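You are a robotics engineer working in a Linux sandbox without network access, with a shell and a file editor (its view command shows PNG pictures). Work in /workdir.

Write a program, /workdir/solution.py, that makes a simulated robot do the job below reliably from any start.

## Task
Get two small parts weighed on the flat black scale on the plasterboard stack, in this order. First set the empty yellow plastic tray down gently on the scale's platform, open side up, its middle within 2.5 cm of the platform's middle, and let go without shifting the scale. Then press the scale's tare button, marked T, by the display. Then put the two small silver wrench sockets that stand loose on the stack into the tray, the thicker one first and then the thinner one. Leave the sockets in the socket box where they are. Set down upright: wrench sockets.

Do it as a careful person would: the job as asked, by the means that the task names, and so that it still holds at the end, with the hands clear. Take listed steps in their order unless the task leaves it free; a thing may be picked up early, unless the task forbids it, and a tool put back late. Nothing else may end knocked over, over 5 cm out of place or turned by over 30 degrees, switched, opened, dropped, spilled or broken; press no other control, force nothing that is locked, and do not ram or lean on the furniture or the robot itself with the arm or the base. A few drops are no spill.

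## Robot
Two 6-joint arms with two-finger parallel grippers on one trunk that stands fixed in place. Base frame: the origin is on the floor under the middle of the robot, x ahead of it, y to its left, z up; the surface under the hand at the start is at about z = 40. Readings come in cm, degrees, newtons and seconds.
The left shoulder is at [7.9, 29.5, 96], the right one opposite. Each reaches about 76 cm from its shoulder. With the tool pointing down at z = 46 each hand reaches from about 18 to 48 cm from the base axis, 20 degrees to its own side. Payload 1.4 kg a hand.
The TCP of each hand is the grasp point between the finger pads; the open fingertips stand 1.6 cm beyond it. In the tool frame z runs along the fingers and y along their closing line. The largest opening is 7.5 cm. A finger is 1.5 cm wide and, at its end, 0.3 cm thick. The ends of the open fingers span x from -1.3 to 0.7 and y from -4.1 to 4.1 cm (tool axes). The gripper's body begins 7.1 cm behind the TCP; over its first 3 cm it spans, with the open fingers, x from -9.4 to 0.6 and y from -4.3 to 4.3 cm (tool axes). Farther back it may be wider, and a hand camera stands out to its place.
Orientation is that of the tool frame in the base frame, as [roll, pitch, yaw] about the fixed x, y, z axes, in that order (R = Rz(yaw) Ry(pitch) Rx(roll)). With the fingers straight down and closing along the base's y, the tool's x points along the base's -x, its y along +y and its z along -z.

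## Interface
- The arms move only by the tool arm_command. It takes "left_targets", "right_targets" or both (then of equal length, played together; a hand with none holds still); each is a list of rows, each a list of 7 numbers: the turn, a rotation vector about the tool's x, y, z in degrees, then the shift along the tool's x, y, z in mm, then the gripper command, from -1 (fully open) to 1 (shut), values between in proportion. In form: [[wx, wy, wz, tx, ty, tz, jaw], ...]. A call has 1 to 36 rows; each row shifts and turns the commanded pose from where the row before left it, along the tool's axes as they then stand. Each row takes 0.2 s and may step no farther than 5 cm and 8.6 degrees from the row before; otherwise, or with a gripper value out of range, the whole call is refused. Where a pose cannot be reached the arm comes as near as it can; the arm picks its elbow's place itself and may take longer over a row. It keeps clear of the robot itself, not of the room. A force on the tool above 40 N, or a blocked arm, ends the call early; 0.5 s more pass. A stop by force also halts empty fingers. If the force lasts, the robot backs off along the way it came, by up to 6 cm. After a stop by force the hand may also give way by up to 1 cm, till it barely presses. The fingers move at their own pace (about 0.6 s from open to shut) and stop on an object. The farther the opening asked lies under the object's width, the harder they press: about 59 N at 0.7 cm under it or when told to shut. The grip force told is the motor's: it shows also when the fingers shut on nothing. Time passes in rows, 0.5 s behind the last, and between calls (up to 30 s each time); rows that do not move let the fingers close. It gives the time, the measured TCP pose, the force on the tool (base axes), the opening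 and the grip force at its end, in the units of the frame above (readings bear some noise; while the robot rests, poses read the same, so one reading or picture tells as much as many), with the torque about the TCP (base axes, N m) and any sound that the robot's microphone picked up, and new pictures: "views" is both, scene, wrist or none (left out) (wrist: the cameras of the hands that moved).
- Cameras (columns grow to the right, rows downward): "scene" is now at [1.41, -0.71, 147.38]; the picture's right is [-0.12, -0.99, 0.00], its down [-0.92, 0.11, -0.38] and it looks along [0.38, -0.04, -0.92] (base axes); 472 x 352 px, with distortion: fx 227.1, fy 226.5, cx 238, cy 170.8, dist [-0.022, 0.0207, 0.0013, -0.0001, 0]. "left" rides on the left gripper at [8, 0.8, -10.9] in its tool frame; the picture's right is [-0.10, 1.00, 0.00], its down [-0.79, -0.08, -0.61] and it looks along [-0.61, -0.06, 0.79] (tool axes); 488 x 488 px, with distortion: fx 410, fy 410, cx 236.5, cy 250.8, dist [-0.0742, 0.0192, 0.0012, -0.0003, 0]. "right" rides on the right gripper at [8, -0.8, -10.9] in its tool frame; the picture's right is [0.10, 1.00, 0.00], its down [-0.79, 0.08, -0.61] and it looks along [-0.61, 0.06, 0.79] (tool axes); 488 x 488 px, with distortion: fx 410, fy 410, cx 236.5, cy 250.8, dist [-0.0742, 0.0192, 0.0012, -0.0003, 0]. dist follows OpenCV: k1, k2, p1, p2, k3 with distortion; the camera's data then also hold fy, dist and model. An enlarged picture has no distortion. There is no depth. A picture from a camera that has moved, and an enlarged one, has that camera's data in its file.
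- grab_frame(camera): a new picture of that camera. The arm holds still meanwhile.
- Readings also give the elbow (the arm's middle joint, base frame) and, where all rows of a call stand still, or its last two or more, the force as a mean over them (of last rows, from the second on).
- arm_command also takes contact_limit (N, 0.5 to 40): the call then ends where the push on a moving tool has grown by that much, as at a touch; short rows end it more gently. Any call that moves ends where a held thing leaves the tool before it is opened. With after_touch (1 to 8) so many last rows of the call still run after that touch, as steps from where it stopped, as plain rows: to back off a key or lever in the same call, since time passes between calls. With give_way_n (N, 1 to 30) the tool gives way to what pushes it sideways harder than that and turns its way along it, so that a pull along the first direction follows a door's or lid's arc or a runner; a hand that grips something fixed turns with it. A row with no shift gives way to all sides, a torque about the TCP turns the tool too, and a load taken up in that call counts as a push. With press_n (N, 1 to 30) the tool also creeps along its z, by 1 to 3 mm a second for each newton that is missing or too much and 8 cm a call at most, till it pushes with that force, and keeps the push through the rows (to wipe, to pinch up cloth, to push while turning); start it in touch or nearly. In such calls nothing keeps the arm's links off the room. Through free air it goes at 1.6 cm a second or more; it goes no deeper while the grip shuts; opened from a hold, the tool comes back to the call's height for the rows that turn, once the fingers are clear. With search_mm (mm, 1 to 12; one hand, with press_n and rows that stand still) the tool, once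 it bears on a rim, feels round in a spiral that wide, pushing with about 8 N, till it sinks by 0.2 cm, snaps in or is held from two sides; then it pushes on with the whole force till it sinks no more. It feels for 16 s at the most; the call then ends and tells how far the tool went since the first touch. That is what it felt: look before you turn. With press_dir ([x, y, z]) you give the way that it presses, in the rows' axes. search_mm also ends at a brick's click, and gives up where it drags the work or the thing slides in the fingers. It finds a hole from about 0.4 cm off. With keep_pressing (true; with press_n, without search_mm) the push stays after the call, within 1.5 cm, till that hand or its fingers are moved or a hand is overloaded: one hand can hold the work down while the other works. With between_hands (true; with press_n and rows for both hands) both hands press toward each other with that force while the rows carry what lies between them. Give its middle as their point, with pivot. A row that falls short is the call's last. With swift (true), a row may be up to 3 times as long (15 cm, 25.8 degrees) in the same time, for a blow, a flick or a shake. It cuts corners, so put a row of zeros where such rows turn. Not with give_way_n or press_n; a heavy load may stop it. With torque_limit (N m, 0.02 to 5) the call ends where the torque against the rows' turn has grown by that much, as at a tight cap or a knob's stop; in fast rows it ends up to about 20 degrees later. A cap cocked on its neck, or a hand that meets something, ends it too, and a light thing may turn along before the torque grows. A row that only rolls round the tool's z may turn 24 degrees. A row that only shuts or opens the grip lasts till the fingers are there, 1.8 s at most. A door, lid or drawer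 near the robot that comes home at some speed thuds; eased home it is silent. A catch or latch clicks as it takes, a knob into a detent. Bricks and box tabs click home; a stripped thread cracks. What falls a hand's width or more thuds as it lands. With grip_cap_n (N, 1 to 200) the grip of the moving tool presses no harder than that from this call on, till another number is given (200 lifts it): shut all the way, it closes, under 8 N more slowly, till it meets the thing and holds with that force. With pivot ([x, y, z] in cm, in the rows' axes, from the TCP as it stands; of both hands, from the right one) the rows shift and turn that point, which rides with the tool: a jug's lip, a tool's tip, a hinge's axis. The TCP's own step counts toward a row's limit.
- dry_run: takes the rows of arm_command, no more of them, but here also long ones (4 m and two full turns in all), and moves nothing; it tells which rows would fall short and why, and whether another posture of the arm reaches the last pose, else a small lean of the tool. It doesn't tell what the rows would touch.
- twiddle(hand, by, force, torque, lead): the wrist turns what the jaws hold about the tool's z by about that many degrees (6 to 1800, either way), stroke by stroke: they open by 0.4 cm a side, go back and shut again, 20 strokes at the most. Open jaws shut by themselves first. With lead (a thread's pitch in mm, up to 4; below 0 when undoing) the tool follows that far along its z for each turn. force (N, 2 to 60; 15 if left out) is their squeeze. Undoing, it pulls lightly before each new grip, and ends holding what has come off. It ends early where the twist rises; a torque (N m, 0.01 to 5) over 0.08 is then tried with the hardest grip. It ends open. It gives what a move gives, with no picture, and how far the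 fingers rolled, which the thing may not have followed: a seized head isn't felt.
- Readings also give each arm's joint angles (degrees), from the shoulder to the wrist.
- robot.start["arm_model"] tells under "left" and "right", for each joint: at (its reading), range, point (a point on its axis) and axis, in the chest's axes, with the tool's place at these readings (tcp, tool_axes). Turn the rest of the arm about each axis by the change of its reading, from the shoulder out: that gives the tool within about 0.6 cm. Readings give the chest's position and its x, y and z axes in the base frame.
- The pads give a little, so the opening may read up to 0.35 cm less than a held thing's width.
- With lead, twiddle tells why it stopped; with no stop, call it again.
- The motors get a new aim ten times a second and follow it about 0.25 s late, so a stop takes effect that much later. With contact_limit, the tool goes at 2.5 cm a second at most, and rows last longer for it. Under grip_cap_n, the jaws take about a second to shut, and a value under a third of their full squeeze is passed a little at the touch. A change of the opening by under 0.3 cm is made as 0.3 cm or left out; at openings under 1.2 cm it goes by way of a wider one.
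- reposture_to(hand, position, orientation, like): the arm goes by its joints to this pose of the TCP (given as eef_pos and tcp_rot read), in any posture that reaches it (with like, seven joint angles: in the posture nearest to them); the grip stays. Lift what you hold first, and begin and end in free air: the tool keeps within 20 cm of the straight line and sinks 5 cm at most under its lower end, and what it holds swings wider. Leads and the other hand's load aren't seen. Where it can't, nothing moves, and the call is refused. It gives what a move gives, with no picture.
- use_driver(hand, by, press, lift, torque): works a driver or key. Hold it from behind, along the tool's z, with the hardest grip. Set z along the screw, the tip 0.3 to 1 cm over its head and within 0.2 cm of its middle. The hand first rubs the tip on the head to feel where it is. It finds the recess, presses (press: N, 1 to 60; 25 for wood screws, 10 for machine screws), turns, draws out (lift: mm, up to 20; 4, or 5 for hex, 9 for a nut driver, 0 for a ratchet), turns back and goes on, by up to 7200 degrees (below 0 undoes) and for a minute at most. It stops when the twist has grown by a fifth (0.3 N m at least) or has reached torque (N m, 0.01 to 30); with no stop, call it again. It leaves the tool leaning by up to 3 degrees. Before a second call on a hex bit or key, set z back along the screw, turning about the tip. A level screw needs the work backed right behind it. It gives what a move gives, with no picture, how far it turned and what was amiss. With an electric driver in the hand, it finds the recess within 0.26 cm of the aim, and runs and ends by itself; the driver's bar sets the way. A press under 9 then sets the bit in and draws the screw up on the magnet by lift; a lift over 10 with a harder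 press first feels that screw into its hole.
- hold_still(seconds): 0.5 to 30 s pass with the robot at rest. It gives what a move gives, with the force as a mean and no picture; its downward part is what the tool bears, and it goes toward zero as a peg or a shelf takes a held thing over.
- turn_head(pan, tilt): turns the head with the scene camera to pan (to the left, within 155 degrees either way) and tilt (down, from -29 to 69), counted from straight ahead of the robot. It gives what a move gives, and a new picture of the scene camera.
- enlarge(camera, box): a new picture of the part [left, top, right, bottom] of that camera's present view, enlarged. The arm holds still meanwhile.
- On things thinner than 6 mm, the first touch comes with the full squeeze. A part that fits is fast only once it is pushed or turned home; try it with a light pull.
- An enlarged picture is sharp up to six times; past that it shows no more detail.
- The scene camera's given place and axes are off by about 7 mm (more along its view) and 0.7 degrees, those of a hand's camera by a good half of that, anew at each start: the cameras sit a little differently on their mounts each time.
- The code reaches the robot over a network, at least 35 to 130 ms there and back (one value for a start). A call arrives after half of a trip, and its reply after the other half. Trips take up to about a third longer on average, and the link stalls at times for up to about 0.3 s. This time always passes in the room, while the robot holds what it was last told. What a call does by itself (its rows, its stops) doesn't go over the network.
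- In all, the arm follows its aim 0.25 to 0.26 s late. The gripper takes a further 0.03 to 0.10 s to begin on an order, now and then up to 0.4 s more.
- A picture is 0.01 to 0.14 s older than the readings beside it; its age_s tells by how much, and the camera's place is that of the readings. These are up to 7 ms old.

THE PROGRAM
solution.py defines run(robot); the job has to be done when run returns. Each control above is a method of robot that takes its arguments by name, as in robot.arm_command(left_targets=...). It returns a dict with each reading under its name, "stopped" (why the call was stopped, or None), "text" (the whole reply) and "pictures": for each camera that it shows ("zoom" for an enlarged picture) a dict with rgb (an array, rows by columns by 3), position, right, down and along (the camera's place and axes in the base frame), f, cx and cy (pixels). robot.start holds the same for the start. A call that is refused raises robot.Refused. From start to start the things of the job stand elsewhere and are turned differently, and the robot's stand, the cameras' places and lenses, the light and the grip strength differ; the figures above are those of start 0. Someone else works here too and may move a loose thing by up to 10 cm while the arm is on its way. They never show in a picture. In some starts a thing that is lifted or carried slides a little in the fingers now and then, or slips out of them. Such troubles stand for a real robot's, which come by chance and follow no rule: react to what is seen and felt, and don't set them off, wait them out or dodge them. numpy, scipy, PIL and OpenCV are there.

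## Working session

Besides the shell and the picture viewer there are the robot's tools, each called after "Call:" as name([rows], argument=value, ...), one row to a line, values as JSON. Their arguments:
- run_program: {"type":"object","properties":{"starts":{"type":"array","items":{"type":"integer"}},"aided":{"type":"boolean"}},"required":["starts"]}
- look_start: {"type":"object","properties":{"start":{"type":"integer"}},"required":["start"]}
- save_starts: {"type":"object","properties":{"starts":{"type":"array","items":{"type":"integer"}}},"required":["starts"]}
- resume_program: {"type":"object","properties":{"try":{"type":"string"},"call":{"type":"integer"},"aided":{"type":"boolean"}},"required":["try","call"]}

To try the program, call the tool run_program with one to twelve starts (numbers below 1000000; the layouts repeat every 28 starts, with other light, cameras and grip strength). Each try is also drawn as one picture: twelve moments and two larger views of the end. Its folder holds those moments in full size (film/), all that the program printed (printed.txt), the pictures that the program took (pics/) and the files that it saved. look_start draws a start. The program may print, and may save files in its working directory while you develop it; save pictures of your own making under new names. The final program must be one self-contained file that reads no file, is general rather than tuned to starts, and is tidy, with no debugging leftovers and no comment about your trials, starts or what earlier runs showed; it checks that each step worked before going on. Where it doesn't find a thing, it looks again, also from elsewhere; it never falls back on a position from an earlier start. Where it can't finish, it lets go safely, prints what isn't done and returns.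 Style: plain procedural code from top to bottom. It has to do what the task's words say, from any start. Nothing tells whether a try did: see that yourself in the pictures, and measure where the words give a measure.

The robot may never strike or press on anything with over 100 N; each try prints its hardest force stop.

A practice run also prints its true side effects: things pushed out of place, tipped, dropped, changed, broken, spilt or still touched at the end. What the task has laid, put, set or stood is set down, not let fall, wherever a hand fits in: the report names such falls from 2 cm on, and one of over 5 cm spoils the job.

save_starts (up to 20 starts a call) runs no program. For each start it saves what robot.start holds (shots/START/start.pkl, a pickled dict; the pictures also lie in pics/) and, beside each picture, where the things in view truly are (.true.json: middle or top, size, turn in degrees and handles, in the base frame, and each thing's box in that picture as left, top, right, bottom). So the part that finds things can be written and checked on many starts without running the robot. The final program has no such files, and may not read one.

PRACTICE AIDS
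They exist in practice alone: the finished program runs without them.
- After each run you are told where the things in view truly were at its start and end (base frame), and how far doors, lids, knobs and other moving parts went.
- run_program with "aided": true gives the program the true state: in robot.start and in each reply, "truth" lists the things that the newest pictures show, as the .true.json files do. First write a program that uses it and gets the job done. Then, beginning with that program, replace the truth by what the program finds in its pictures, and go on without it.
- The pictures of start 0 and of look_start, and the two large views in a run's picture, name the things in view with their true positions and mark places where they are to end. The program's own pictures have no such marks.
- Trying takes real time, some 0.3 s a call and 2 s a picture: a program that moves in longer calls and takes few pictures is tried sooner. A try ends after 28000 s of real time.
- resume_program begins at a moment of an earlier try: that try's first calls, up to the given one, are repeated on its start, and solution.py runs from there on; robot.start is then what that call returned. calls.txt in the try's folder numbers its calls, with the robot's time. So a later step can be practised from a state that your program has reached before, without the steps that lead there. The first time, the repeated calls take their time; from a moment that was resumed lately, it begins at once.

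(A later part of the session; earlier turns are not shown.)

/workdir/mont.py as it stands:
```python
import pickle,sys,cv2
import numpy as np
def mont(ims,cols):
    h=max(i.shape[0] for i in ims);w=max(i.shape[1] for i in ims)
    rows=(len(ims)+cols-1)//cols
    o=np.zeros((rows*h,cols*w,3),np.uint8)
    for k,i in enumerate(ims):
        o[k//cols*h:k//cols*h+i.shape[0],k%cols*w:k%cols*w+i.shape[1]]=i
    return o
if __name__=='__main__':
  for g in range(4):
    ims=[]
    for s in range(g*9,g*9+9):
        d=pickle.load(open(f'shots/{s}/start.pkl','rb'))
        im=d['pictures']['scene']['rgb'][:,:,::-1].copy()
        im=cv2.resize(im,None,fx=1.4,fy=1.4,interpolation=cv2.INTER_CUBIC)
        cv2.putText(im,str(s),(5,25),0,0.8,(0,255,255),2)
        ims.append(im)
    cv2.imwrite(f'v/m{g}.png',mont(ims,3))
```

Call:
run_program(starts=[0,2,3], aided=true)

```text
start 0: the program ran to its end; ended at 53 s after 55 calls; force stops 0; side effects: none; picture: runs/004_start0/film.png
truly, at the start (base frame, cm): tees tray middle [51.5, -28.3, 42.2], turned -178.0 degrees; mixing scale pan top [49.0, 3.2, 41.8], turned -178.0 degrees; mixing scale tare button middle [43.3, 13.4, 41.9], slid to -0.0 (shut 0.0, open 0.2); wrench socket middle [44.6, 21.2, 41.3], turned -104.0 degrees; tees tray top [51.5, -28.3, 40.3], turned -178.0 degrees; wrench socket middle [33.1, 24.5, 41.3], turned 109.0 degrees; mixing scale middle [49.0, 5.0, 40.9], turned -178.0 degrees; grey wire offcut middle [52.9, 37.7, 40.7]; twin and earth drum middle [44.2, 49.0, 45.5], turned -150.0 degrees
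truly, at the end (base frame, cm): tees tray middle [51.5, -28.3, 42.2], turned -178.0 degrees; mixing scale pan top [49.0, 3.2, 41.8], turned -178.0 degrees; mixing scale tare button middle [43.3, 13.4, 41.9], slid to -0.0 (shut 0.0, open 0.2); wrench socket middle [44.6, 21.2, 41.3], turned -104.0 degrees; tees tray top [51.5, -28.3, 40.3], turned -178.0 degrees; wrench socket middle [33.1, 24.5, 41.3], turned 109.0 degrees; twin and earth drum middle [44.2, 49.0, 45.5], turned -150.0 degrees; grey wire offcut middle [52.9, 37.7, 40.7]; battery pack middle [53.4, -57.9, 43.8], turned -176.0 degrees
truly, parts that move: mixing scale tare button slides from 0 (shut) to 2 (open) mm: -0 at the start, -0 to -0 on the way, -0 at the end; black tool case lid turns from 0 (shut) to 105 (open) degrees: -0 at the start, -0 to -0 on the way, -0 at the end; black tool case handle turns from 0 (shut) to 90 (open) degrees: -0 at the start, -0 to -0 on the way, -0 at the end
 3.8, 4.2] w 7.5 0.1 [29.3, 72.6, 0.0, 71.9, 24.1, 90.3, 4.1]
go 25.8 None [45.74, 7.06, 61.82] [-180.0, 9.6, 155.2] F [3.1, -0.3, -1.6] w 7.5 0.1 [29.8, 74.5, 0.0, 71.1, 24.9, 90.8, 4.9]
go 28.9 None [35.77, 37.77, 71.63] [179.5, -0.6, -179.5] F [5.3, 1.0, -3.1] w 7.5 0.0 [-12.6, 42.3, 0.0, 113.5, 24.7, 90.6, -12.1]
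go 32.0 None [48.9, -6.54, 64.36] [-179.9, -0.5, 180.0] F [3.2, 0.8, -0.8] w 7.5 0.1 [26.3, 96.4, 0.0, 18.2, 65.9, 89.9, 26.3]
go 32.9 None [48.88, -6.52, 64.05] [-179.9, -0.5, 180.0] F [2.6, 0.4, -1.3] w 7.5 0.0 [26.4, 97.0, 0.0, 17.7, 65.8, 89.8, 26.4]
go 34.4 None [47.34, 3.09, 58.62] [179.9, 15.5, -179.5] F [-8.8, -7.5, 5.3] w 7.5 0.1 [38.8, 95.1, 0.0, 33.6, 39.0, 99.4, 37.3]
go 35.1 None [47.43, 3.26, 58.24] [179.8, 15.8, 179.6] F [-3.2, -4.4, 3.6] w 7.5 0.0 [38.9, 96.6, 0.0, 31.2, 39.7, 99.8, 38.2]
go 36.8 None [41.8, -0.25, 54.77] [-178.9, 17.6, -155.2] F [-1.9, -2.3, -1.0] w 7.5 0.0 [40.4, 83.6, 0.0, 72.3, 7.4, 95.8, 15.0]
go 37.5 None [43.32, 1.29, 56.16] [179.6, 20.4, -154.9] F [-0.2, 1.1, -3.3] w 7.5 0.0 [40.4, 82.5, 0.0, 70.9, 6.8, 94.9, 14.3]
go 38.6 None [41.76, 1.87, 54.71] [179.5, 31.5, -154.8] F [3.4, 2.2, -3.9] w 7.5 0.0 [43.4, 81.0, 0.0, 86.0, -17.4, 98.8, 15.6]
go 39.4 None [41.1, 1.25, 54.3] [179.7, 30.5, -155.1] F [-1.1, 0.1, 1.4] w 7.5 0.1 [43.4, 81.1, 0.0, 87.2, -17.6, 98.9, 16.0]
go 41.0 None [41.04, 4.91, 52.25] [179.4, 29.7, 179.7] F [-5.1, -6.0, 6.5] w 7.5 0.0 [48.6, 90.3, 0.0, 66.1, 2.6, 111.6, 44.8]
go 41.8 None [41.04, 5.07, 52.06] [-180.0, 30.1, 180.0] F [-2.1, -3.6, 4.2] w 7.5 0.0 [48.9, 91.0, 0.0, 65.1, 3.0, 112.2, 44.8]
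go 43.4 None [43.12, -0.86, 48.11] [-179.2, 30.2, -154.9] F [-0.5, 1.5, 3.4] w 7.5 0.1 [39.8, 94.5, 0.0, 73.7, -17.5, 98.1, 12.9]
go 44.2 None [42.97, -0.92, 48.03] [-179.7, 30.0, -155.0] F [0.0, 0.9, 1.8] w 7.5 0.0 [39.7, 94.6, 0.0, 74.0, -17.7, 97.5, 12.8]
go 45.8 None [38.32, -3.54, 52.9] [179.5, 24.0, -129.9] F [1.8, 2.2, -4.6] w 7.5 0.1 [38.4, 80.1, 0.0, 94.8, -18.3, 84.8, -10.7]
go 46.6 None [38.96, -3.12, 54.04] [-179.9, 24.9, -130.1] F [3.7, 2.3, -5.2] w 7.5 0.1 [38.4, 78.2, 0.0, 95.5, -18.2, 85.2, -10.5]
go 48.2 None [46.19, 2.85, 62.37] [179.7, 10.0, -154.8] F [4.4, 4.6, -0.8] w 7.5 0.1 [38.8, 90.8, 0.0, 33.6, 45.9, 92.0, 13.4]
go 49.1 None [46.09, 2.98, 62.09] [179.7, 10.3, -155.3] F [8.9, 6.7, -4.0] w 7.5 0.0 [39.0, 90.7, 0.0, 34.4, 44.8, 92.2, 14.0]
go 52.7 None [35.7, -37.58, 71.83] [179.8, -0.5, -179.9] F [-0.6, -0.2, -1.7] w 7.5 0.1 [-12.6, 41.8, 0.0, 113.9, 24.8, 89.9, -12.6]

start 2: the program ran to its end; ended at 52 s after 55 calls; force stops 0; side effects: none; picture: runs/004_start2/film.png
truly, at the start (base frame, cm): tees tray middle [48.7, -23.5, 42.2], turned -178.0 degrees; mixing scale pan top [44.1, 3.2, 41.8], turned -178.0 degrees; mixing scale tare button middle [38.3, 13.4, 41.9], slid to -0.0 (shut 0.0, open 0.2); wrench socket middle [42.0, 19.0, 41.3], turned 180.0 degrees; tees tray top [48.7, -23.5, 40.3], turned -178.0 degrees; mixing scale middle [44.0, 5.0, 40.9], turned -178.0 degrees; grey wire offcut middle [47.9, 37.7, 40.7]; twin and earth drum middle [39.2, 49.0, 45.5], turned -150.0 degrees
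truly, at the end (base frame, cm): tees tray middle [48.7, -23.5, 42.2], turned -178.0 degrees; mixing scale pan top [44.1, 3.2, 41.8], turned -178.0 degrees; mixing scale tare button middle [38.3, 13.4, 41.9], slid to -0.0 (shut 0.0, open 0.2); wrench socket middle [42.0, 19.0, 41.3], turned 180.0 degrees; tees tray top [48.7, -23.5, 40.3], turned -178.0 degrees; wrench socket middle [28.8, 29.6, 41.3], turned 46.0 degrees; twin and earth drum middle [39.2, 49.0, 45.5], turned -150.0 degrees; grey wire offcut middle [47.9, 37.7, 40.7]; battery pack middle [48.4, -57.9, 43.8], turned -176.0 degrees; angle grinder middle [64.3, -56.3, 46.0], turned -176.0 degrees
truly, parts that move: mixing scale tare button slides from 0 (shut) to 2 (open) mm: -0 at the start, -0 to -0 on the way, -0 at the end; black tool case lid turns from 0 (shut) to 105 (open) degrees: -0 at the start, -0 to -0 on the way, -0 at the end; black tool case handle turns from 0 (shut) to 90 (open) degrees: -0 at the start, -0 to -0 on the way, -0 at the end; angle grinder switch slides from 0 (shut) to 12 (open) mm: 0 at the start, 0 to 0 on the way, 0 at the end
0, 88.6, 14.3, 90.9, 7.2]
go 25.2 None [41.04, 6.87, 62.24] [-179.8, 10.2, 155.2] F [-2.5, 1.8, 2.8] w 7.49 0.1 [33.1, 66.9, 0.0, 88.3, 14.7, 91.3, 8.1]
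go 28.2 None [35.46, 37.6, 71.52] [179.7, -1.2, -179.8] F [0.6, -0.3, -2.2] w 7.49 0.0 [-12.4, 42.4, 0.0, 113.9, 24.8, 90.5, -12.3]
go 31.6 None [46.25, -1.77, 63.38] [180.0, -0.2, -179.8] F [0.1, -1.3, 1.2] w 7.49 0.0 [32.3, 98.7, 0.0, 15.7, 65.8, 89.9, 32.1]
go 32.4 None [46.55, -1.52, 63.73] [179.6, 0.5, -179.8] F [-2.6, -2.3, 2.0] w 7.49 0.1 [32.3, 97.7, 0.0, 16.8, 64.9, 89.9, 32.2]
go 33.6 None [41.21, 2.33, 57.48] [-179.2, 13.8, -179.8] F [-2.6, -3.6, 1.6] w 7.49 0.1 [42.5, 83.6, 0.0, 62.3, 24.3, 99.9, 41.5]
go 34.4 None [42.43, 3.48, 58.33] [179.4, 15.8, 179.9] F [-3.7, -3.7, 2.8] w 7.49 0.0 [42.7, 83.7, 0.0, 60.0, 24.2, 100.2, 41.6]
go 36.0 None [38.13, 0.57, 55.43] [-179.2, 19.5, -155.3] F [2.4, 1.8, -2.9] w 7.49 0.1 [44.4, 78.5, 0.0, 84.4, -1.0, 97.2, 18.7]
go 36.7 None [38.05, 0.98, 55.91] [180.0, 20.1, -155.1] F [-0.2, -0.2, -0.4] w 7.49 0.0 [44.7, 77.5, 0.0, 85.5, -2.0, 96.7, 18.7]
go 37.8 None [36.68, 1.97, 55.2] [178.9, 31.5, -154.9] F [-0.1, 0.7, -0.4] w 7.49 0.1 [48.3, 77.0, 0.0, 97.8, -24.5, 100.8, 20.0]
go 38.6 None [35.75, 0.75, 53.73] [-179.7, 29.9, -154.9] F [0.2, -0.1, 1.8] w 7.49 0.0 [48.4, 79.1, 0.0, 97.9, -24.7, 101.6, 20.5]
go 40.2 None [36.1, 5.01, 52.13] [179.7, 30.1, 179.9] F [-2.2, -3.2, 4.7] w 7.49 0.0 [53.8, 86.4, 0.0, 77.6, -3.2, 113.6, 49.7]
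go 41.0 None [35.95, 5.06, 51.86] [-179.8, 29.6, 180.0] F [-2.4, -4.7, 4.6] w 7.49 0.0 [53.9, 87.2, 0.0, 76.2, -1.7, 113.7, 50.2]
go 42.6 None [38.21, -0.66, 48.14] [-179.8, 30.5, -155.1] F [-1.2, -1.3, 3.4] w 7.49 0.1 [44.5, 91.4, 0.0, 85.7, -26.2, 100.1, 17.1]
go 43.3 None [38.01, -0.93, 48.02] [-179.9, 30.1, -154.9] F [-0.3, 1.0, 1.1] w 7.49 0.1 [44.3, 91.4, 0.0, 86.2, -26.3, 99.6, 16.8]
go 44.9 None [33.34, -3.81, 53.09] [179.8, 23.6, -130.3] F [-0.4, 0.7, -3.0] w 7.49 0.1 [43.2, 77.5, 0.0, 105.9, -26.9, 87.2, -5.9]
go 45.7 None [34.01, -3.13, 54.05] [-180.0, 24.6, -129.9] F [-0.2, -0.3, -1.8] w 7.49 0.1 [43.3, 76.0, 0.0, 105.8, -26.2, 87.2, -6.2]
go 47.3 None [41.15, 3.73, 63.25] [179.2, 11.6, -154.4] F [-3.2, -3.4, 2.3] w 7.49 0.0 [43.2, 76.1, 0.0, 63.3, 29.3, 92.7, 17.3]
go 48.1 None [40.91, 2.88, 61.84] [-179.9, 9.7, -154.9] F [1.3, 0.9, -0.2] w 7.49 0.1 [42.7, 78.6, 0.0, 61.4, 30.7, 93.0, 17.4]
go 51.7 None [35.19, -37.84, 71.29] [-179.9, -1.1, 179.1] F [0.2, 1.6, -2.1] w 7.49 0.0 [-13.1, 42.6, 0.0, 114.4, 24.1, 90.4, -12.2]

start 3: the program ran to its end; ended at 53 s after 55 calls; force stops 0; side effects: none; picture: runs/004_start3/film.png
truly, at the start (base frame, cm): tees tray middle [46.9, -25.3, 42.2], turned -178.0 degrees; mixing scale pan top [44.1, 3.2, 41.8], turned -178.0 degrees; mixing scale tare button middle [38.3, 13.4, 41.9], slid to -0.0 (shut 0.0, open 0.2); wrench socket middle [42.0, 19.0, 41.3], turned 180.0 degrees; tees tray top [46.9, -25.3, 40.3], turned -178.0 degrees; wrench socket middle [30.5, 28.7, 41.3], turned 170.0 degrees; grey wire offcut middle [47.9, 37.7, 40.7]; twin and earth drum middle [39.2, 49.0, 45.5], turned -150.0 degrees; mixing scale middle [44.0, 5.0, 40.9], turned -178.0 degrees
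truly, at the end (base frame, cm): tees tray middle [46.9, -25.3, 42.2], turned -178.0 degrees; mixing scale pan top [44.1, 3.2, 41.8], turned -178.0 degrees; wrench socket middle [42.0, 19.0, 41.3], turned 180.0 degrees; tees tray top [46.9, -25.3, 40.3], turned -178.0 degrees; wrench socket middle [30.5, 28.7, 41.3], turned 170.0 degrees; twin and earth drum middle [39.2, 49.0, 45.5], turned -150.0 degrees; grey wire offcut middle [47.9, 37.7, 40.7]; battery pack middle [48.4, -57.9, 43.8], turned -176.0 degrees; angle grinder middle [64.3, -56.3, 46.0], turned -176.0 degrees
truly, parts that move: mixing scale tare button slides from 0 (shut) to 2 (open) mm: -0 at the start, -0 to -0 on the way, -0 at the end; black tool case lid turns from 0 (shut) to 105 (open) degrees: -0 at the start, -0 to -0 on the way, -0 at the end; black tool case handle turns from 0 (shut) to 90 (open) degrees: -0 at the start, -0 to -0 on the way, -0 at the end; angle grinder switch slides from 0 (shut) to 12 (open) mm: 0 at the start, 0 to 0 on the way, 0 at the end
0, 0.0, 88.9, 14.2, 91.0, 7.5]
go 25.8 None [41.35, 6.78, 62.37] [-179.8, 10.5, 154.9] F [-2.5, 2.3, 2.4] w 7.51 0.1 [33.0, 66.9, 0.0, 87.7, 15.0, 91.3, 7.7]
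go 28.9 None [35.58, 38.01, 71.64] [179.6, -1.0, -179.5] F [4.2, 0.0, -4.2] w 7.51 0.0 [-13.0, 42.4, 0.0, 113.5, 25.1, 90.6, -12.6]
go 32.2 None [46.79, -1.8, 63.59] [179.4, 0.9, -179.7] F [-5.1, -3.7, 3.7] w 7.51 0.1 [32.0, 95.9, 0.0, 20.7, 62.4, 90.0, 31.6]
go 33.2 None [46.81, -1.81, 63.68] [179.5, 0.9, -179.6] F [-3.8, -2.2, 2.0] w 7.51 0.0 [32.0, 95.9, 0.0, 20.5, 62.6, 90.0, 31.6]
go 34.4 None [41.58, 2.48, 56.92] [-179.0, 13.8, 180.0] F [4.7, 5.6, -5.5] w 7.51 0.1 [42.4, 85.8, 0.0, 59.0, 25.7, 99.9, 41.7]
go 35.1 None [41.63, 2.73, 57.92] [-179.6, 14.7, -179.9] F [-1.0, -0.4, -0.2] w 7.51 0.0 [42.6, 83.3, 0.0, 62.0, 24.1, 100.2, 41.7]
go 36.8 None [38.51, 0.98, 56.08] [-179.5, 20.6, -155.4] F [2.8, 3.1, -5.6] w 7.51 0.0 [44.6, 77.5, 0.0, 84.9, -1.7, 97.4, 18.8]
go 37.5 None [38.02, 1.07, 56.04] [179.8, 20.1, -155.0] F [2.1, 1.9, -3.6] w 7.51 0.0 [44.7, 77.3, 0.0, 85.6, -1.9, 96.5, 18.7]
go 38.5 None [36.39, 1.79, 54.88] [179.1, 30.9, -154.6] F [1.4, 0.4, 1.1] w 7.51 0.1 [48.4, 77.4, 0.0, 97.7, -24.2, 100.7, 19.9]
go 39.3 None [36.06, 1.2, 54.45] [179.9, 30.4, -155.2] F [-1.5, -2.5, 2.8] w 7.51 0.1 [48.5, 77.9, 0.0, 98.0, -24.1, 101.7, 20.7]
go 40.9 None [35.95, 4.78, 51.59] [-179.9, 29.8, -179.7] F [-1.0, -3.1, 3.9] w 7.51 0.0 [53.8, 87.4, 0.0, 76.9, -3.1, 113.6, 49.5]
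go 41.6 None [35.73, 4.68, 51.59] [-179.5, 29.4, -180.0] F [-0.3, -0.8, -1.6] w 7.51 0.1 [53.9, 87.3, 0.0, 76.9, -2.2, 113.7, 50.2]
go 43.3 None [38.34, -0.54, 48.39] [-180.0, 30.8, -155.2] F [0.9, 0.9, 1.8] w 7.51 0.1 [44.4, 91.0, 0.0, 86.1, -26.5, 99.9, 17.0]
go 44.1 None [37.99, -1.03, 47.95] [-179.8, 30.1, -155.0] F [-1.9, -1.6, 5.2] w 7.51 0.0 [44.2, 91.5, 0.0, 86.4, -26.5, 99.7, 16.8]
go 45.7 None [33.39, -3.73, 53.27] [179.9, 24.0, -130.0] F [0.0, 0.9, -3.7] w 7.51 0.2 [43.2, 77.2, 0.0, 106.3, -27.4, 87.1, -6.2]
go 46.5 None [33.9, -3.29, 53.96] [180.0, 24.7, -129.9] F [-0.7, -0.6, -1.7] w 7.51 0.1 [43.3, 76.0, 0.0, 106.3, -26.8, 87.2, -6.2]
go 48.1 None [41.27, 3.71, 63.2] [179.3, 10.9, -154.6] F [-7.6, -7.5, 5.7] w 7.51 0.0 [43.1, 76.9, 0.0, 61.4, 31.0, 92.6, 17.4]
go 48.8 None [40.92, 3.2, 62.15] [180.0, 10.0, -155.0] F [0.4, 0.9, -1.0] w 7.51 0.1 [43.0, 78.4, 0.0, 61.1, 31.1, 93.1, 17.7]
go 52.5 None [35.55, -38.16, 71.36] [-179.8, -0.8, 179.3] F [-3.4, 0.7, -0.5] w 7.51 0.1 [-13.4, 42.8, 0.0, 113.5, 24.4, 90.4, -12.7]
```

```bash
cd /workdir; cat > an1.py <<'E'
import pickle,cv2,numpy as np
from mont import mont
L=pickle.load(open('runs/004_start0/log.pkl','rb'))
ims=[cv2.resize(l['pic']['rgb'][:,:,::-1],None,fx=.65,fy=.65,interpolation=cv2.INTER_AREA) for l in L[2:]]
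cv2.imwrite('v/a.png',mont(ims,6))
print([t for t in L[4]['truth'] if 'box' in t])
E
python3 an1.py
```

```text
[]
```

View /workdir/v/a.png

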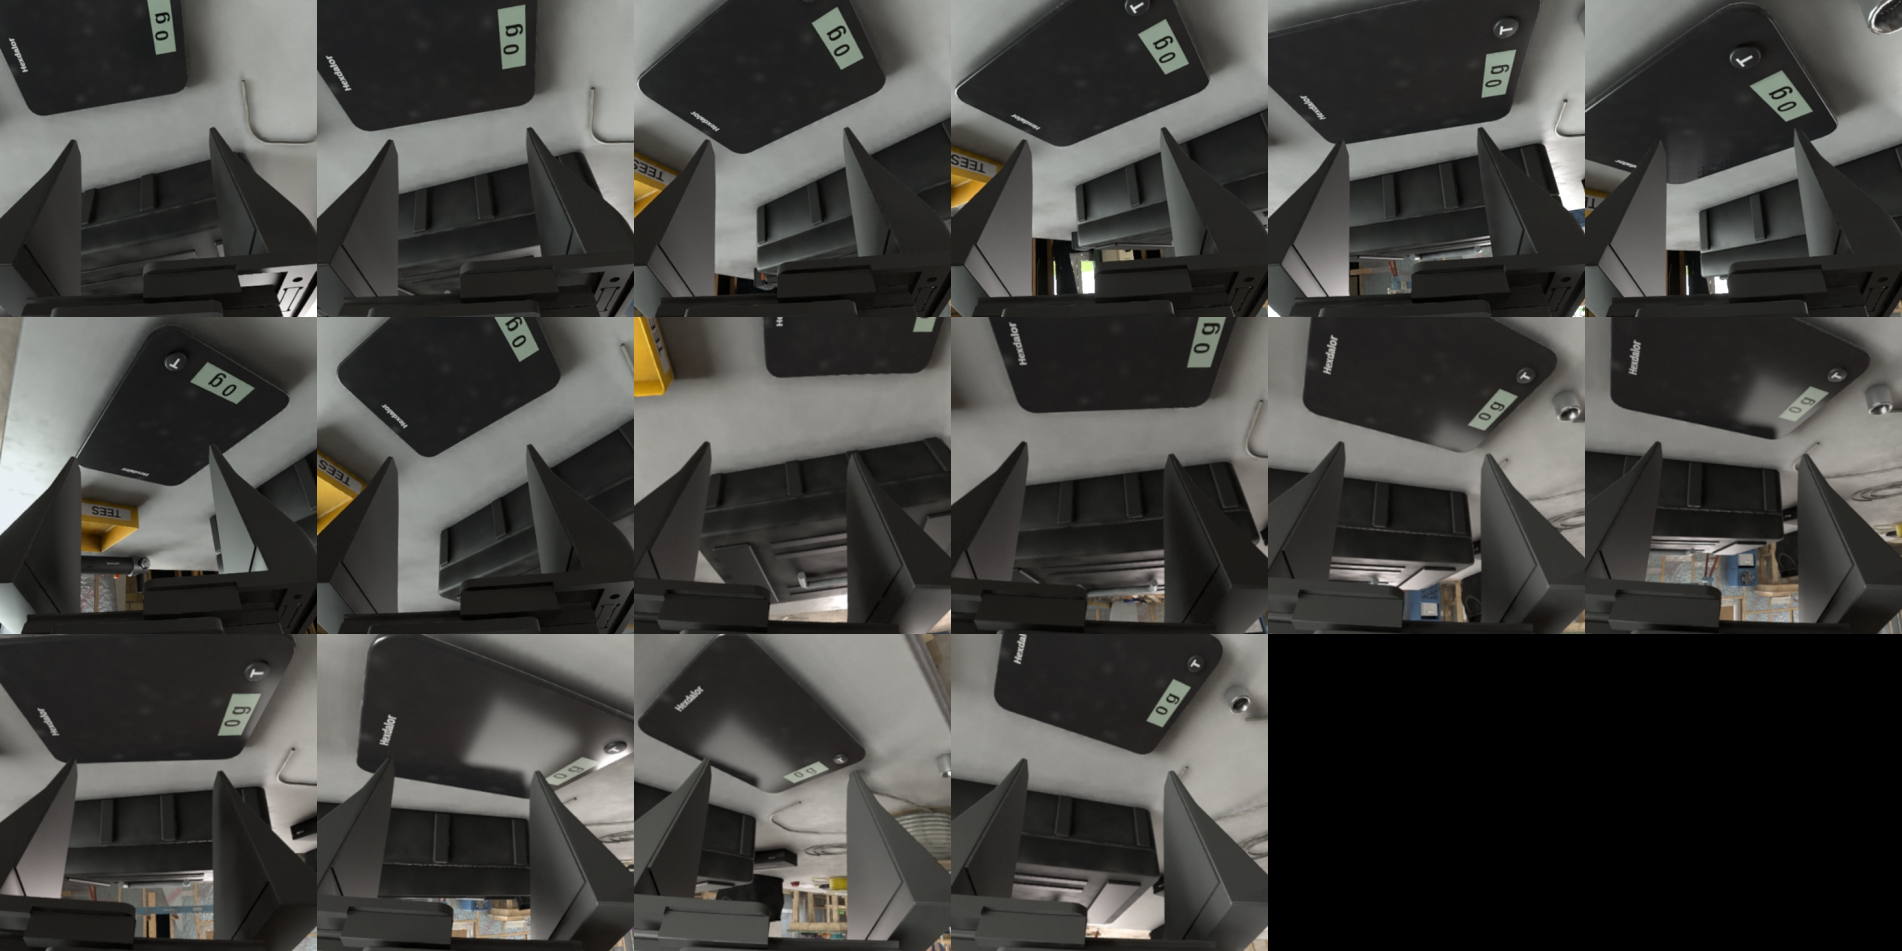

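```bash
cd /workdir; cat > geo.py <<'E'
import numpy as np, cv2
def cam_of(pic):
    R=np.array([pic['right'],pic['down'],pic['along']],float).T
    U,_,V=np.linalg.svd(R); 
    return dict(p=np.array(pic['position'],float),R=U@V,K=np.array([[pic['f'],0,pic['cx']],[0,pic.get('fy',pic['f']),pic['cy']],[0,0,1.]]),d=np.array(pic.get('dist',[0,0,0,0,0]),float))
def project(c,P):
    X=(np.asarray(P,float)-c['p'])@c['R']
    z=np.maximum(X[...,2],1e-3)
    x=X[...,0]/z;y=X[...,1]/z; r2=np.minimum(x*x+y*y,1.5)
    k1,k2,p1,p2,k3=c['d']; g=1+k1*r2+k2*r2*r2
    xd=x*g+2*p1*x*y+p2*(r2+2*x*x); yd=y*g+p1*(r2+2*y*y)+2*p2*x*y
    K=c['K']
    return np.stack([K[0,0]*xd+K[0,2],K[1,1]*yd+K[1,2]],-1)
def rectify(pic,c,x0,x1,y0,y1,z,res):
    xs=np.arange(x1,x0,-res);ys=np.arange(y1,y0,-res)
    X,Y=np.meshgrid(xs,ys,indexing='ij')
    uv=project(c,np.stack([X,Y,np.full_like(X,z)],-1)).astype(np.float32)
    return cv2.remap(pic['rgb'],uv[...,0],uv[...,1],cv2.INTER_LINEAR)
E
cat > an2.py <<'E'
import pickle,cv2,numpy as np
from geo import *
for s in (0,2,3):
    L=pickle.load(open(f'runs/004_start{s}/log.pkl','rb'))
    pic=L[1]['pic'];c=cam_of(pic)
    res=0.04;x1=64;y1=22
    im=rectify(pic,c,30,x1,-10,y1,41.8,res)
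    g=cv2.cvtColor(im,cv2.COLOR_RGB2GRAY)
    m=((g<80)&(g>0)).astype(np.uint8)
    cs,_=cv2.findContours(m,cv2.RETR_EXTERNAL,cv2.CHAIN_APPROX_NONE)
    cc=max(cs,key=cv2.contourArea)
    (u,v),(w,h),a=cv2.minAreaRect(cc); print('scale',x1-v*res,y1-u*res,w*res,h*res,a)
    f=np.zeros_like(m);cv2.drawContours(f,[cc],-1,1,-1)
    b=((g>95)&(cv2.erode(f,np.ones((9,9)))>0)).astype(np.uint8)
    cs,_=cv2.findContours(b,cv2.RETR_EXTERNAL,cv2.CHAIN_APPROX_NONE)
    for cc in sorted(cs,key=cv2.contourArea)[::-1][:3]:
        (u,v),(w,h),a=cv2.minAreaRect(cc); print('   ',np.round([x1-v*res,y1-u*res,w*res,h*res,a],2))
    cv2.imwrite(f'v/r{s}.png',im[:,:,::-1])
E
python3 an2.py
```

```text
scale 51.3 7.640000000000001 25.400000000000002 28.72 90.0
    [48.39 13.6   6.03  2.42 88.09]
    [49.1  -4.12  4.12  0.74 88.15]
    [42.97 13.41  0.81  0.94 85.6 ]
scale 51.04 7.5600000000000005 25.92 28.88 90.0
    [43.78 12.68  5.96  2.37 88.09]
    [43.54 -4.89  2.29  0.71 88.26]
    [45.6  -4.8   1.68  0.64 90.  ]
scale 51.62000244140625 7.92000244140625 28.1599951171875 24.7599951171875 -0.0
    [42.63 13.21  6.03  2.43 88.07]
    [42.56 -4.52  1.92  0.72 90.  ]
    [44.44 -4.46  1.68  0.68 90.  ]
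```

```bash
cd /workdir; cat > an3.py <<'E'
import pickle,cv2,numpy as np,sys
from geo import *
from mont import mont
from scipy.optimize import least_squares
from scipy.spatial.transform import Rotation as Rot
def rect_pts(hx,hy,r,n):
    P=[];N=[]
    for s in (1,-1):
        for t in np.linspace(-hy+r,hy-r,n): P.append([s*hx,t]);N.append([s,0])
        for t in np.linspace(-hx+r,hx-r,n): P.append([t,s*hy]);N.append([0,s])
    return np.array(P),np.array(N)
def move(c,x,piv):
    Rr=Rot.from_rotvec(np.radians(x[3:])).as_matrix()
    d=dict(c); d['R']=Rr@c['R']; d['p']=piv+Rr@(c['p']-piv)+x[:3]; return d
out=[]
for s in (0,2,3):
  L=pickle.load(open(f'runs/004_start{s}/log.pkl','rb'))
  for l in L[2:]:
    h=l['cam'];pic=l['pic'];c=cam_of(pic);tcp=np.array(l['read'][h+'_eef_pos'])
    sc=np.array([48.99 if s==0 else 43.99,5.0]);a=np.radians(2);Ry=np.array([[np.cos(a),-np.sin(a)],[np.sin(a),np.cos(a)]])
    P1,N1=rect_pts(3,1.2,.2,10);P1=P1+[0,8.6]
    P2,N2=rect_pts(8.5,11,2.2,14)
    W=lambda P,z:np.c_[P@Ry.T+sc,np.full(len(P),z)]
    k=((c['p'][:2]-W(P2,0)[:,:2])*(N2@Ry.T)).sum(1)<-1
    P=np.r_[W(P1,41.82),W(P2[k],41.75)];N=np.c_[np.r_[N1,N2[k]]@Ry.T,np.zeros(len(P))];sg=np.r_[-np.ones(len(P1)),np.ones(k.sum())]
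    g=cv2.GaussianBlur(cv2.cvtColor(pic['rgb'],cv2.COLOR_RGB2GRAY).astype(np.float32),(0,0),1)
    best=None
    # coarse: shift search
    x=np.zeros(6)
    def samp(uv): return cv2.remap(g,uv[...,0].astype(np.float32),uv[...,1].astype(np.float32),cv2.INTER_LINEAR,borderMode=cv2.BORDER_REPLICATE)
    def nor(cc):
        uv=project(cc,P);t=project(cc,P+0.05*np.cross(N,[0,0,1]))-uv;o=project(cc,P+.05*N)-uv
        n=np.c_[t[:,1],-t[:,0]];n/=np.linalg.norm(n,axis=1)[:,None];n*=np.sign((n*o).sum(1))[:,None];return uv,n
    bs=-1
    for rz in range(-8,9,2):
      for dx in np.arange(-3,3.1,.3):
        for dy in np.arange(-3,3.1,.3):
            xx=np.array([dx,dy,0,0,0,rz]);uv,n=nor(move(c,xx,tcp))
            v=np.clip(((samp((uv+5*n)[None])-samp((uv-5*n)[None]))[0])*sg,0,50).sum()
            if v>bs: bs=v;x=xx
    for rng in (14,10,6,4,3):
        cc=move(c,x,tcp);uv,n=nor(cc)
        ts=np.arange(-rng,rng+.01,.25)
        pr=samp(uv[:,None]+ts[None,:,None]*n[:,None]);gr=np.gradient(pr,axis=1)*sg[:,None]*4
        i=gr.argmax(1);ok=(gr.max(1)>5)&(uv>3).all(1)&(uv<484).all(1)
        tg=uv+ts[i][:,None]*n
        f=lambda x:np.r_[((project(move(c,x,tcp),P)-tg)*n).sum(1)[ok],x*0.02]
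        r=least_squares(f,x,loss='cauchy',f_scale=.7);x=r.x
    Rt=Rot.from_euler('xyz',l['read'][h+'_tcp_rot'],degrees=True).as_matrix()
    print(s,h[0],np.round(l['read'][h+'_joint angles']).astype(int),'dp',np.round(x[:3],2),'dpt',np.round(Rt.T@x[:3],2),'drt',np.round(Rt.T@x[3:],1),ok.sum(),np.round(np.median(abs(r.fun[:-6])),2))
    im=pic['rgb'][:,:,::-1].copy()
    for p in project(move(c,x,tcp),P): cv2.circle(im,tuple(np.int32(p)),2,(0,0,255),-1)
    for p in project(c,P): cv2.circle(im,tuple(np.int32(p)),1,(0,255,255),-1)
    out.append(cv2.resize(im[:330],None,fx=.5,fy=.5,interpolation=cv2.INTER_AREA))
cv2.imwrite('v/a.png',mont(out,8))
E
python3 an3.py
```

```text
0 l [21 96  0 19 64 90 21] dp [-0.48  0.99  0.76] dpt [ 0.47  0.98 -0.77] drt [-2.5  0.2  1.4] 60 0.35
0 l [29 80  0 71 17 97 28] dp [-0.09  1.46  0.02] dpt [ 0.08  1.47 -0.02] drt [-1.6  0.1  1.9] 71 0.38
0 l [30 75  0 93 -8 91  4] dp [ 0.3  1.5 -0.1] dpt [ 0.38  1.49 -0.05] drt [-1.4  0.1  1.8] 78 0.22
0 l [ 32  78   0 106 -33  94   6] dp [ 0.48  1.5  -0.18] dpt [0.27 1.56 0.06] drt [-1.3  0.   2. ] 68 0.23
0 l [ 40  83   0  92 -19 109  36] dp [ 0.13  1.52 -0.12] dpt [-0.05  1.52  0.17] drt [-2.  -0.4  2.3] 77 0.29
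0 l [ 28  91   0  92 -33  91   2] dp [ 0.45  1.28 -0.22] dpt [0.23 1.35 0.12] drt [-1.3 -0.1  2.3] 57 0.24
0 l [ 25  75   0 110 -28  80 -23] dp [ 0.63  1.04 -0.2 ] dpt [0.44 1.15 0.02] drt [-1.1  0.1  1.9] 66 0.25
0 l [30 74  0 71 25 91  5] dp [-0.01  1.01  0.51] dpt [ 0.34  0.92 -0.58] drt [-2.6  0.6  1.5] 60 0.16
0 r [26 97  0 18 66 90 26] dp [-7.31  1.19 -1.93] dpt [7.29 1.2  1.99] drt [-5.7  3.2  7.3] 11 0.12
0 r [ 39  97   0  31  40 100  38] dp [-0.5   0.03 -0.02] dpt [ 0.49  0.03 -0.12] drt [-2.9 -2.8  4.6] 59 0.27
0 r [40 82  0 71  7 95 14] dp [-0.25  0.69  0.14] dpt [-0.11  0.73 -0.1 ] drt [-0.4 -1.5  4.7] 76 0.28
0 r [ 43  81   0  87 -18  99  16] dp [-0.12  0.67  0.39] dpt [-0.35  0.66 -0.24] drt [-0.9 -1.5  4.6] 71 0.36
0 r [ 49  91   0  65   3 112  45] dp [0.22 0.56 0.14] dpt [-0.26  0.56 -0.01] drt [-1.4 -1.2  5. ] 70 0.29
0 r [ 40  95   0  74 -18  98  13] dp [-0.04  0.77  0.19] dpt [-0.35  0.71 -0.03] drt [-1.2 -2.1  4. ] 53 0.41
0 r [ 38  78   0  96 -18  85 -10] dp [-0.41  0.11  0.4 ] dpt [-0.01  0.38 -0.44] drt [-1.  -1.7  3.8] 67 0.33
0 r [39 91  0 34 45 92 14] dp [-0.32  0.07 -0.19] dpt [0.29 0.2  0.14] drt [-1.7 -2.3  4.5] 75 0.45
2 l [26 91  0 35 55 90 26] dp [-0.22  0.89  0.27] dpt [ 0.23  0.89 -0.27] drt [-2.   1.5  0.5] 52 0.27
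2 l [33 74  0 88  7 98 32] dp [-0.1   1.37 -0.41] dpt [0.21 1.37 0.39] drt [-1.4  1.5  1.3] 71 0.41
2 l [ 34  71   0 106 -17  93   8] dp [ 0.19  1.52 -0.65] dpt [0.66 1.46 0.45] drt [-0.5  1.7  1.1] 67 0.29
2 l [ 36  76   0 116 -42  96  10] dp [ 0.43  1.45 -0.76] dpt [0.58 1.5  0.54] drt [-0.7  1.9  1.3] 67 0.3
2 l [ 44  81   0 102 -25 110  40] dp [ 0.38  1.62 -0.54] dpt [-0.06  1.62  0.66] drt [-1.6  1.4  1.7] 66 0.29
2 l [ 32  89   0 102 -42  94   6] dp [ 0.35  1.11 -0.75] dpt [0.51 1.16 0.57] drt [-0.6  1.8  1.4] 54 0.17
2 l [ 29  74   0 120 -38  81 -19] dp [ 0.34  1.03 -0.77] dpt [0.84 0.92 0.45] drt [0.2 1.9 0.8] 65 0.26
2 l [33 67  0 88 15 91  8] dp [ 0.02  1.33 -0.1 ] dpt [0.55 1.21 0.  ] drt [-0.9  2.2  0.8] 54 0.32
2 r [32 98  0 17 65 90 32] dp [-0.15 -0.17 -0.29] dpt [ 0.15 -0.17  0.29] drt [-0.3 -2.3 -2.1] 72 0.41
2 r [ 43  84   0  60  24 100  42] dp [-0.12 -0.27  0.13] dpt [ 0.08 -0.27 -0.16] drt [-1.1 -1.9 -2. ] 72 0.45
2 r [45 78  0 86 -2 97 19] dp [-0.01 -0.36  0.26] dpt [ 0.06 -0.32 -0.3 ] drt [-0.1 -2.  -2.2] 77 0.38
2 r [ 48  79   0  98 -25 102  20] dp [ 0.01 -0.36  0.35] dpt [-0.05 -0.33 -0.38] drt [-0.4 -1.8 -2.1] 77 0.27
2 r [ 54  87   0  76  -2 114  50] dp [-0.18 -0.17  0.17] dpt [ 0.07 -0.17 -0.23] drt [-0.8 -1.7 -1.7] 72 0.2
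2 r [ 44  91   0  86 -26 100  17] dp [ 5.15  4.43 -2.9 ] dpt [-4.21  1.84  5.78] drt [-2.7 -6.7 -6. ] 42 0.94
2 r [ 43  76   0 106 -26  87  -6] dp [ 0.23 -0.3   0.26] dpt [-0.03 -0.36 -0.27] drt [ 0.4 -1.8 -2.9] 67 0.33
2 r [43 79  0 61 31 93 17] dp [-0.22 -0.13  0.08] dpt [ 0.24 -0.03 -0.12] drt [-0.3 -2.3 -2.5] 72 0.36
3 l [26 90  0 35 54 90 26] dp [0.75 0.33 0.6 ] dpt [-0.76  0.33 -0.59] drt [-1.7  2.6  0.1] 47 0.2
3 l [33 74  0 88  7 98 32] dp [ 0.49  1.05 -0.05] dpt [-0.47  1.05  0.18] drt [-0.3  2.   0.8] 73 0.33
3 l [ 34  72   0 106 -18  93   8] dp [ 0.66  0.84 -0.12] dpt [-0.19  1.04  0.2 ] drt [0.3 1.5 0.6] 77 0.28
3 l [ 37  76   0 116 -41  96  10] dp [ 0.72  0.81 -0.21] dpt [-0.16  1.04  0.34] drt [0.3 1.5 0.8] 68 0.21
3 l [ 44  81   0 101 -25 110  40] dp [ 0.72  1.21 -0.1 ] dpt [-0.57  1.21  0.44] drt [-0.8  2.   1.8] 78 0.32
3 l [ 32  89   0 103 -42  93   6] dp [ 0.69  0.55 -0.23] dpt [-0.23  0.79  0.39] drt [0.4 1.4 1. ] 56 0.22
3 l [ 29  75   0 120 -38  82 -19] dp [ 0.42  0.21 -0.2 ] dpt [-0.02  0.46  0.23] drt [0.9 0.9 0.5] 66 0.28
3 l [33 67  0 88 15 91  8] dp [0.39 0.15 0.52] dpt [-0.38  0.3  -0.46] drt [-1.   2.5  0.2] 55 0.14
3 r [32 96  0 20 63 90 32] dp [-0.02 -1.32  0.23] dpt [ 0.03 -1.32 -0.24] drt [-1.2  1.5  2.1] 72 0.44
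3 r [ 43  83   0  62  24 100  42] dp [-0.04 -0.72  0.11] dpt [ 0.02 -0.72 -0.12] drt [0.9 2.  2. ] 76 0.43
3 r [45 77  0 86 -2 96 19] dp [-0.18 -0.93  0.08] dpt [ 0.5  -0.77 -0.26] drt [0.1 2.3 2.4] 73 0.35
3 r [ 48  78   0  98 -24 102  21] dp [-0.13 -0.98 -0.15] dpt [ 0.53 -0.84 -0.14] drt [-0.6  1.9  1.8] 54 0.21
3 r [ 54  87   0  77  -2 114  50] dp [-0.08 -0.88 -0.09] dpt [ 0.12 -0.88  0.05] drt [0.8 1.8 1.5] 60 0.32
3 r [ 44  92   0  86 -26 100  17] dp [ 7.    4.78 -3.94] dpt [-5.26  1.4   7.6 ] drt [-5.1 -1.6 -3.2] 32 0.45
3 r [ 43  76   0 106 -27  87  -6] dp [ 0.09 -0.99 -0.17] dpt [ 0.71 -0.71 -0.14] drt [-1.7  1.8  1.7] 59 0.23
3 r [43 78  0 61 31 93 18] dp [-0.29 -1.32  0.12] dpt [ 0.78 -1.07 -0.26] drt [-1.6  1.3  1.8] 77 0.45
```

```bash
cd /workdir; cat > an4.py <<'E'
import pickle,cv2,numpy as np,sys
from geo import *
from mont import mont
from scipy.spatial.transform import Rotation as Rot
ims=[]
for s in range(12):
    d=pickle.load(open(f'shots/{s}/start.pkl','rb'))
    h='left'
    pic=d['pictures'][h];c=cam_of(pic)
    Rt=Rot.from_euler('xyz',d[h+'_tcp_rot'],degrees=True).as_matrix();p=np.array(d[h+'_eef_pos'])
    print(s,np.round(Rt.T@(c['p']-p),2),np.round(Rt.T@c['R'][:,2],3),pic['f'],pic['cx'],pic['cy'],pic['dist'],d['pictures']['scene']['f'],d['pictures']['scene']['rgb'].shape,pic['rgb'].shape)
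    im=pic['rgb'][:,:,::-1].copy()
    im=np.clip(im.astype(float)*1.5,0,255).astype(np.uint8)
    im=cv2.resize(im,None,fx=2,fy=2,interpolation=cv2.INTER_CUBIC)
    row=[]
    for sy in (-1,1):
        for q in ([0,3.75*sy,1.6],[0,3.75*sy,0]):
            uv=project(c,p+Rt@np.array(q))*2+.5
            cv2.circle(im,tuple(np.int32(np.round(uv))),2,(0,0,255),-1)
        u,v=np.int32(uv)
        row.append(im[v-110:v+90,u-75:u+75])
    ims.append(np.hstack(row))
cv2.imwrite('v/a.png',mont(ims,6))
E
python3 an4.py
```

```text
0 [  8.03   0.82 -11.  ] [-0.61 -0.06  0.79] 410.0 236.5 250.8 [-0.0742  0.0192  0.0012 -0.0003  0.    ] 227.1 (352, 472, 3) (488, 488, 3)
1 [  8.     0.74 -11.02] [-0.608 -0.06   0.792] 410.0 236.5 250.8 [-0.0742  0.0192  0.0012 -0.0003  0.    ] 221.3 (352, 472, 3) (488, 488, 3)
2 [  8.02   0.75 -11.02] [-0.609 -0.06   0.791] 410.0 236.5 250.8 [-0.0742  0.0192  0.0012 -0.0003  0.    ] 221.1 (352, 472, 3) (488, 488, 3)
3 [  8.     0.76 -11.04] [-0.608 -0.058  0.791] 410.0 236.5 250.8 [-0.0742  0.0192  0.0012 -0.0003  0.    ] 248.4 (352, 472, 3) (488, 488, 3)
4 [  7.99   0.8  -11.02] [-0.609 -0.063  0.791] 410.0 236.5 250.8 [-0.0742  0.0192  0.0012 -0.0003  0.    ] 233.2 (352, 472, 3) (488, 488, 3)
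5 [  8.01   0.82 -11.02] [-0.61 -0.06  0.79] 410.0 236.5 250.8 [-0.0742  0.0192  0.0012 -0.0003  0.    ] 249.3 (352, 472, 3) (488, 488, 3)
6 [  8.01   0.75 -11.02] [-0.61  -0.059  0.791] 410.0 236.5 250.8 [-0.0742  0.0192  0.0012 -0.0003  0.    ] 197.7 (352, 472, 3) (488, 488, 3)
7 [  8.     0.82 -10.94] [-0.608 -0.06   0.792] 410.0 236.5 250.8 [-0.0742  0.0192  0.0012 -0.0003  0.    ] 216.6 (352, 472, 3) (488, 488, 3)
8 [  8.02   0.81 -11.  ] [-0.61 -0.06  0.79] 410.0 236.5 250.8 [-0.0742  0.0192  0.0012 -0.0003  0.    ] 186.0 (352, 472, 3) (488, 488, 3)
9 [  8.01   0.81 -11.02] [-0.608 -0.06   0.792] 410.0 236.5 250.8 [-0.0742  0.0192  0.0012 -0.0003  0.    ] 254.8 (352, 472, 3) (488, 488, 3)
10 [  7.99   0.77 -10.98] [-0.61 -0.06  0.79] 410.0 236.5 250.8 [-0.0742  0.0192  0.0012 -0.0003  0.    ] 204.2 (352, 472, 3) (488, 488, 3)
11 [  7.99   0.82 -11.01] [-0.611 -0.06   0.79 ] 410.0 236.5 250.8 [-0.0742  0.0192  0.0012 -0.0003  0.    ] 245.2 (352, 472, 3) (488, 488, 3)
```

View /workdir/v/a.png

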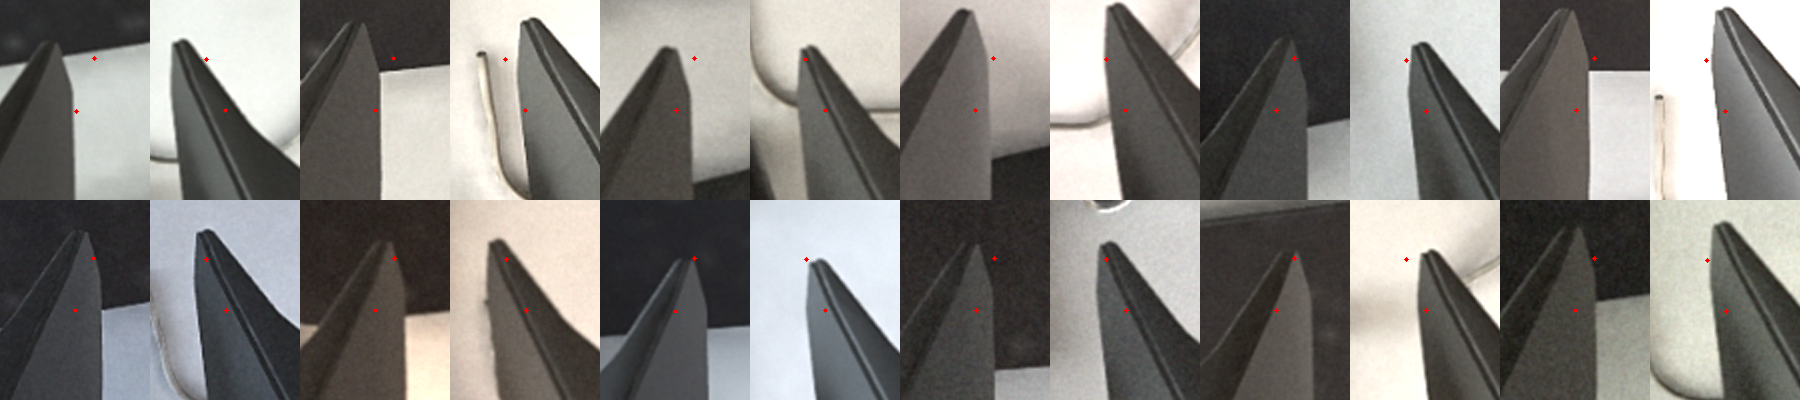

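```bash
cd /workdir; cat > lib0.py <<'E'
import numpy as np, cv2, pickle
from scipy.spatial.transform import Rotation as Rot
def rot(axis,deg):
    a=np.asarray(axis,float)
    return cv2.Rodrigues(a/np.linalg.norm(a)*np.radians(deg))[0]
def tool(az,lean,side=0):
    return rot([0,0,1],az)@rot([1,0,0],side)@rot([0,1,0],-lean)@np.diag([-1.,1,-1])
S={'cmd':{},'jaw':{'left':-1,'right':-1}}
LOG=[]
OUT=open('out.txt','w')
def say(*a): print(*a,file=OUT,flush=True)
def pose(h):
    r=S['r']; return np.array(r[h+'_eef_pos']),Rot.from_euler('xyz',r[h+'_tcp_rot'],degrees=True).as_matrix()
def show(h,tag=''):
    r=S['r']; p,R=pose(h); cp,cR=S['cmd'].get(h,(p,R))
    say(tag,r['time'],r['stopped'],r[h+'_eef_pos'],'lag',np.round(cp-p,2),np.round(Rot.from_matrix(cR@R.T).as_rotvec(degrees=True),1),'F',r[h+'_force'],'w',r[h+'_grip_width'],r[h+'_gripper_force'],np.round(r[h+'_joint angles']).astype(int))
def send(robot,h,p,R,step=3.0,turn=6.0,**k):
    p0,R0=S['cmd'].get(h) or pose(h)
    rv=Rot.from_matrix(R0.T@R).as_rotvec()
    n=int(max(1,np.ceil(np.linalg.norm(p-p0)/step),np.ceil(np.degrees(np.linalg.norm(rv))/turn)))
    rows=[];Rk=R0
    for i in range(n):
        rows.append([float(x) for x in [*np.degrees(rv/n),*(Rk.T@(p-p0)/n*10),S['jaw'][h]]]); Rk=Rk@Rot.from_rotvec(rv/n).as_matrix()
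    S['r']=robot.arm_command(**{h+'_targets':rows},**k)
    S['cmd'][h]=(p,R)
    show(h,'send')
    extra=[l for l in S['r']['text'].split('\n') if not l.startswith(('left_','right_','time','chest','head','truth'))]
    if extra: say('   ',extra)
    if S['r']['stopped'] or np.linalg.norm(pose(h)[0]-p)>2.5: S['cmd'][h]=pose(h)
def go(robot,h,p,R,n=1,**k):
    p=np.array(p,float)
    send(robot,h,p,R,**k)
    for i in range(n-1):
        pm,Rm=pose(h);cp,cR=S['cmd'][h]
        send(robot,h,cp+p-pm,R@Rm.T@cR,**k)
def snap(robot,cam,tag,box=None):
    r=robot.grab_frame(camera=cam) if box is None else robot.enlarge(camera=cam,box=box)
    pic=list(r['pictures'].values())[0]
    LOG.append(dict(tag=tag,cam=cam,pic=pic,read={k:v for k,v in S['r'].items() if k not in('pictures',)},truth=r.get('truth')))
    if r.get('truth'): S['truth']=r['truth']+S['truth']
    return pic
def thing(name,key='centre',size=None):
    for t in S['truth']:
        if t['name']==name and key in t and (size is None or t['size'][0]==size): return np.array(t[key])
def scene_box(P,half):
    import_pic=S['scene']
    X=np.array([import_pic['right'],import_pic['down'],import_pic['along']])@(np.array(P)-import_pic['position'])
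    u=import_pic['cx']+import_pic['f']*X[0]/X[2];v=import_pic['cy']+import_pic['f']*X[1]/X[2];w=half*import_pic['f']/X[2]
    return [int(u-w),int(v-.75*w),int(u+w),int(v+.75*w)]
E
cat lib0.py > solution.py; cat >> solution.py <<'E'
def run(robot):
    S['r']=robot.start; S['truth']=robot.start['truth']
    go(robot,'right',[30,-45,72],tool(0,0))
    go(robot,'left',[30,45,72],tool(0,0))
    S['r']=robot.turn_head(pan=0,tilt=66); S['scene']=S['r']['pictures']['scene']
    snap(robot,'scene','full')
    snap(robot,'scene','z',scene_box([42,22,41],22))
    h='left'
    for d in (2.6,2.3):
        p=thing('wrench socket',size=d)+[0,0,0.8]
        az=np.degrees(np.arctan2(p[1]-30,p[0]-6))
        R=tool(az,28)
        go(robot,h,p-R[:,2]*14,R,n=2); snap(robot,h,'sock14')
        go(robot,h,p-R[:,2]*8,R,n=3); snap(robot,h,'sock8'); snap(robot,h,'sock8z',[120,20,360,260])
        go(robot,h,p-R[:,2]*4.5,R,n=4); snap(robot,h,'sock4'); snap(robot,'scene','s',scene_box(p,22))
        go(robot,h,p-R[:,2]*14,R)
    go(robot,h,[30,45,72],tool(0,0))
    h='right'
    p=thing('tees tray')+[-3,-10,1]
    R=tool(2,28)
    go(robot,h,p-R[:,2]*16,R,n=2); snap(robot,h,'tray16')
    go(robot,h,p-R[:,2]*10,R,n=2); snap(robot,h,'tray10')
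    go(robot,h,p-R[:,2]*5,R,n=2); snap(robot,h,'tray5'); snap(robot,'scene','s',scene_box(p,25))
    go(robot,h,p-R[:,2]*16,R,n=1)
    go(robot,h,[30,-45,72],tool(0,0))
    if thing('tees tray')[0]==51.5:
        h='left'
        go(robot,h,[45,5,85],tool(-30,75),n=2); snap(robot,'scene','g',scene_box([35,10,87],18))
        S['jaw'][h]=1; go(robot,h,[45,5,85],tool(-30,75),n=2); snap(robot,'scene','g',scene_box([35,10,87],18)); snap(robot,h,'closed')
        go(robot,h,[45,5,85],tool(-30,75)@rot([0,0,1],-85),n=2); snap(robot,'scene','g',scene_box([35,10,87],18))
    pickle.dump(LOG,open('log.pkl','wb'))
E
```

```text
(no output)
```

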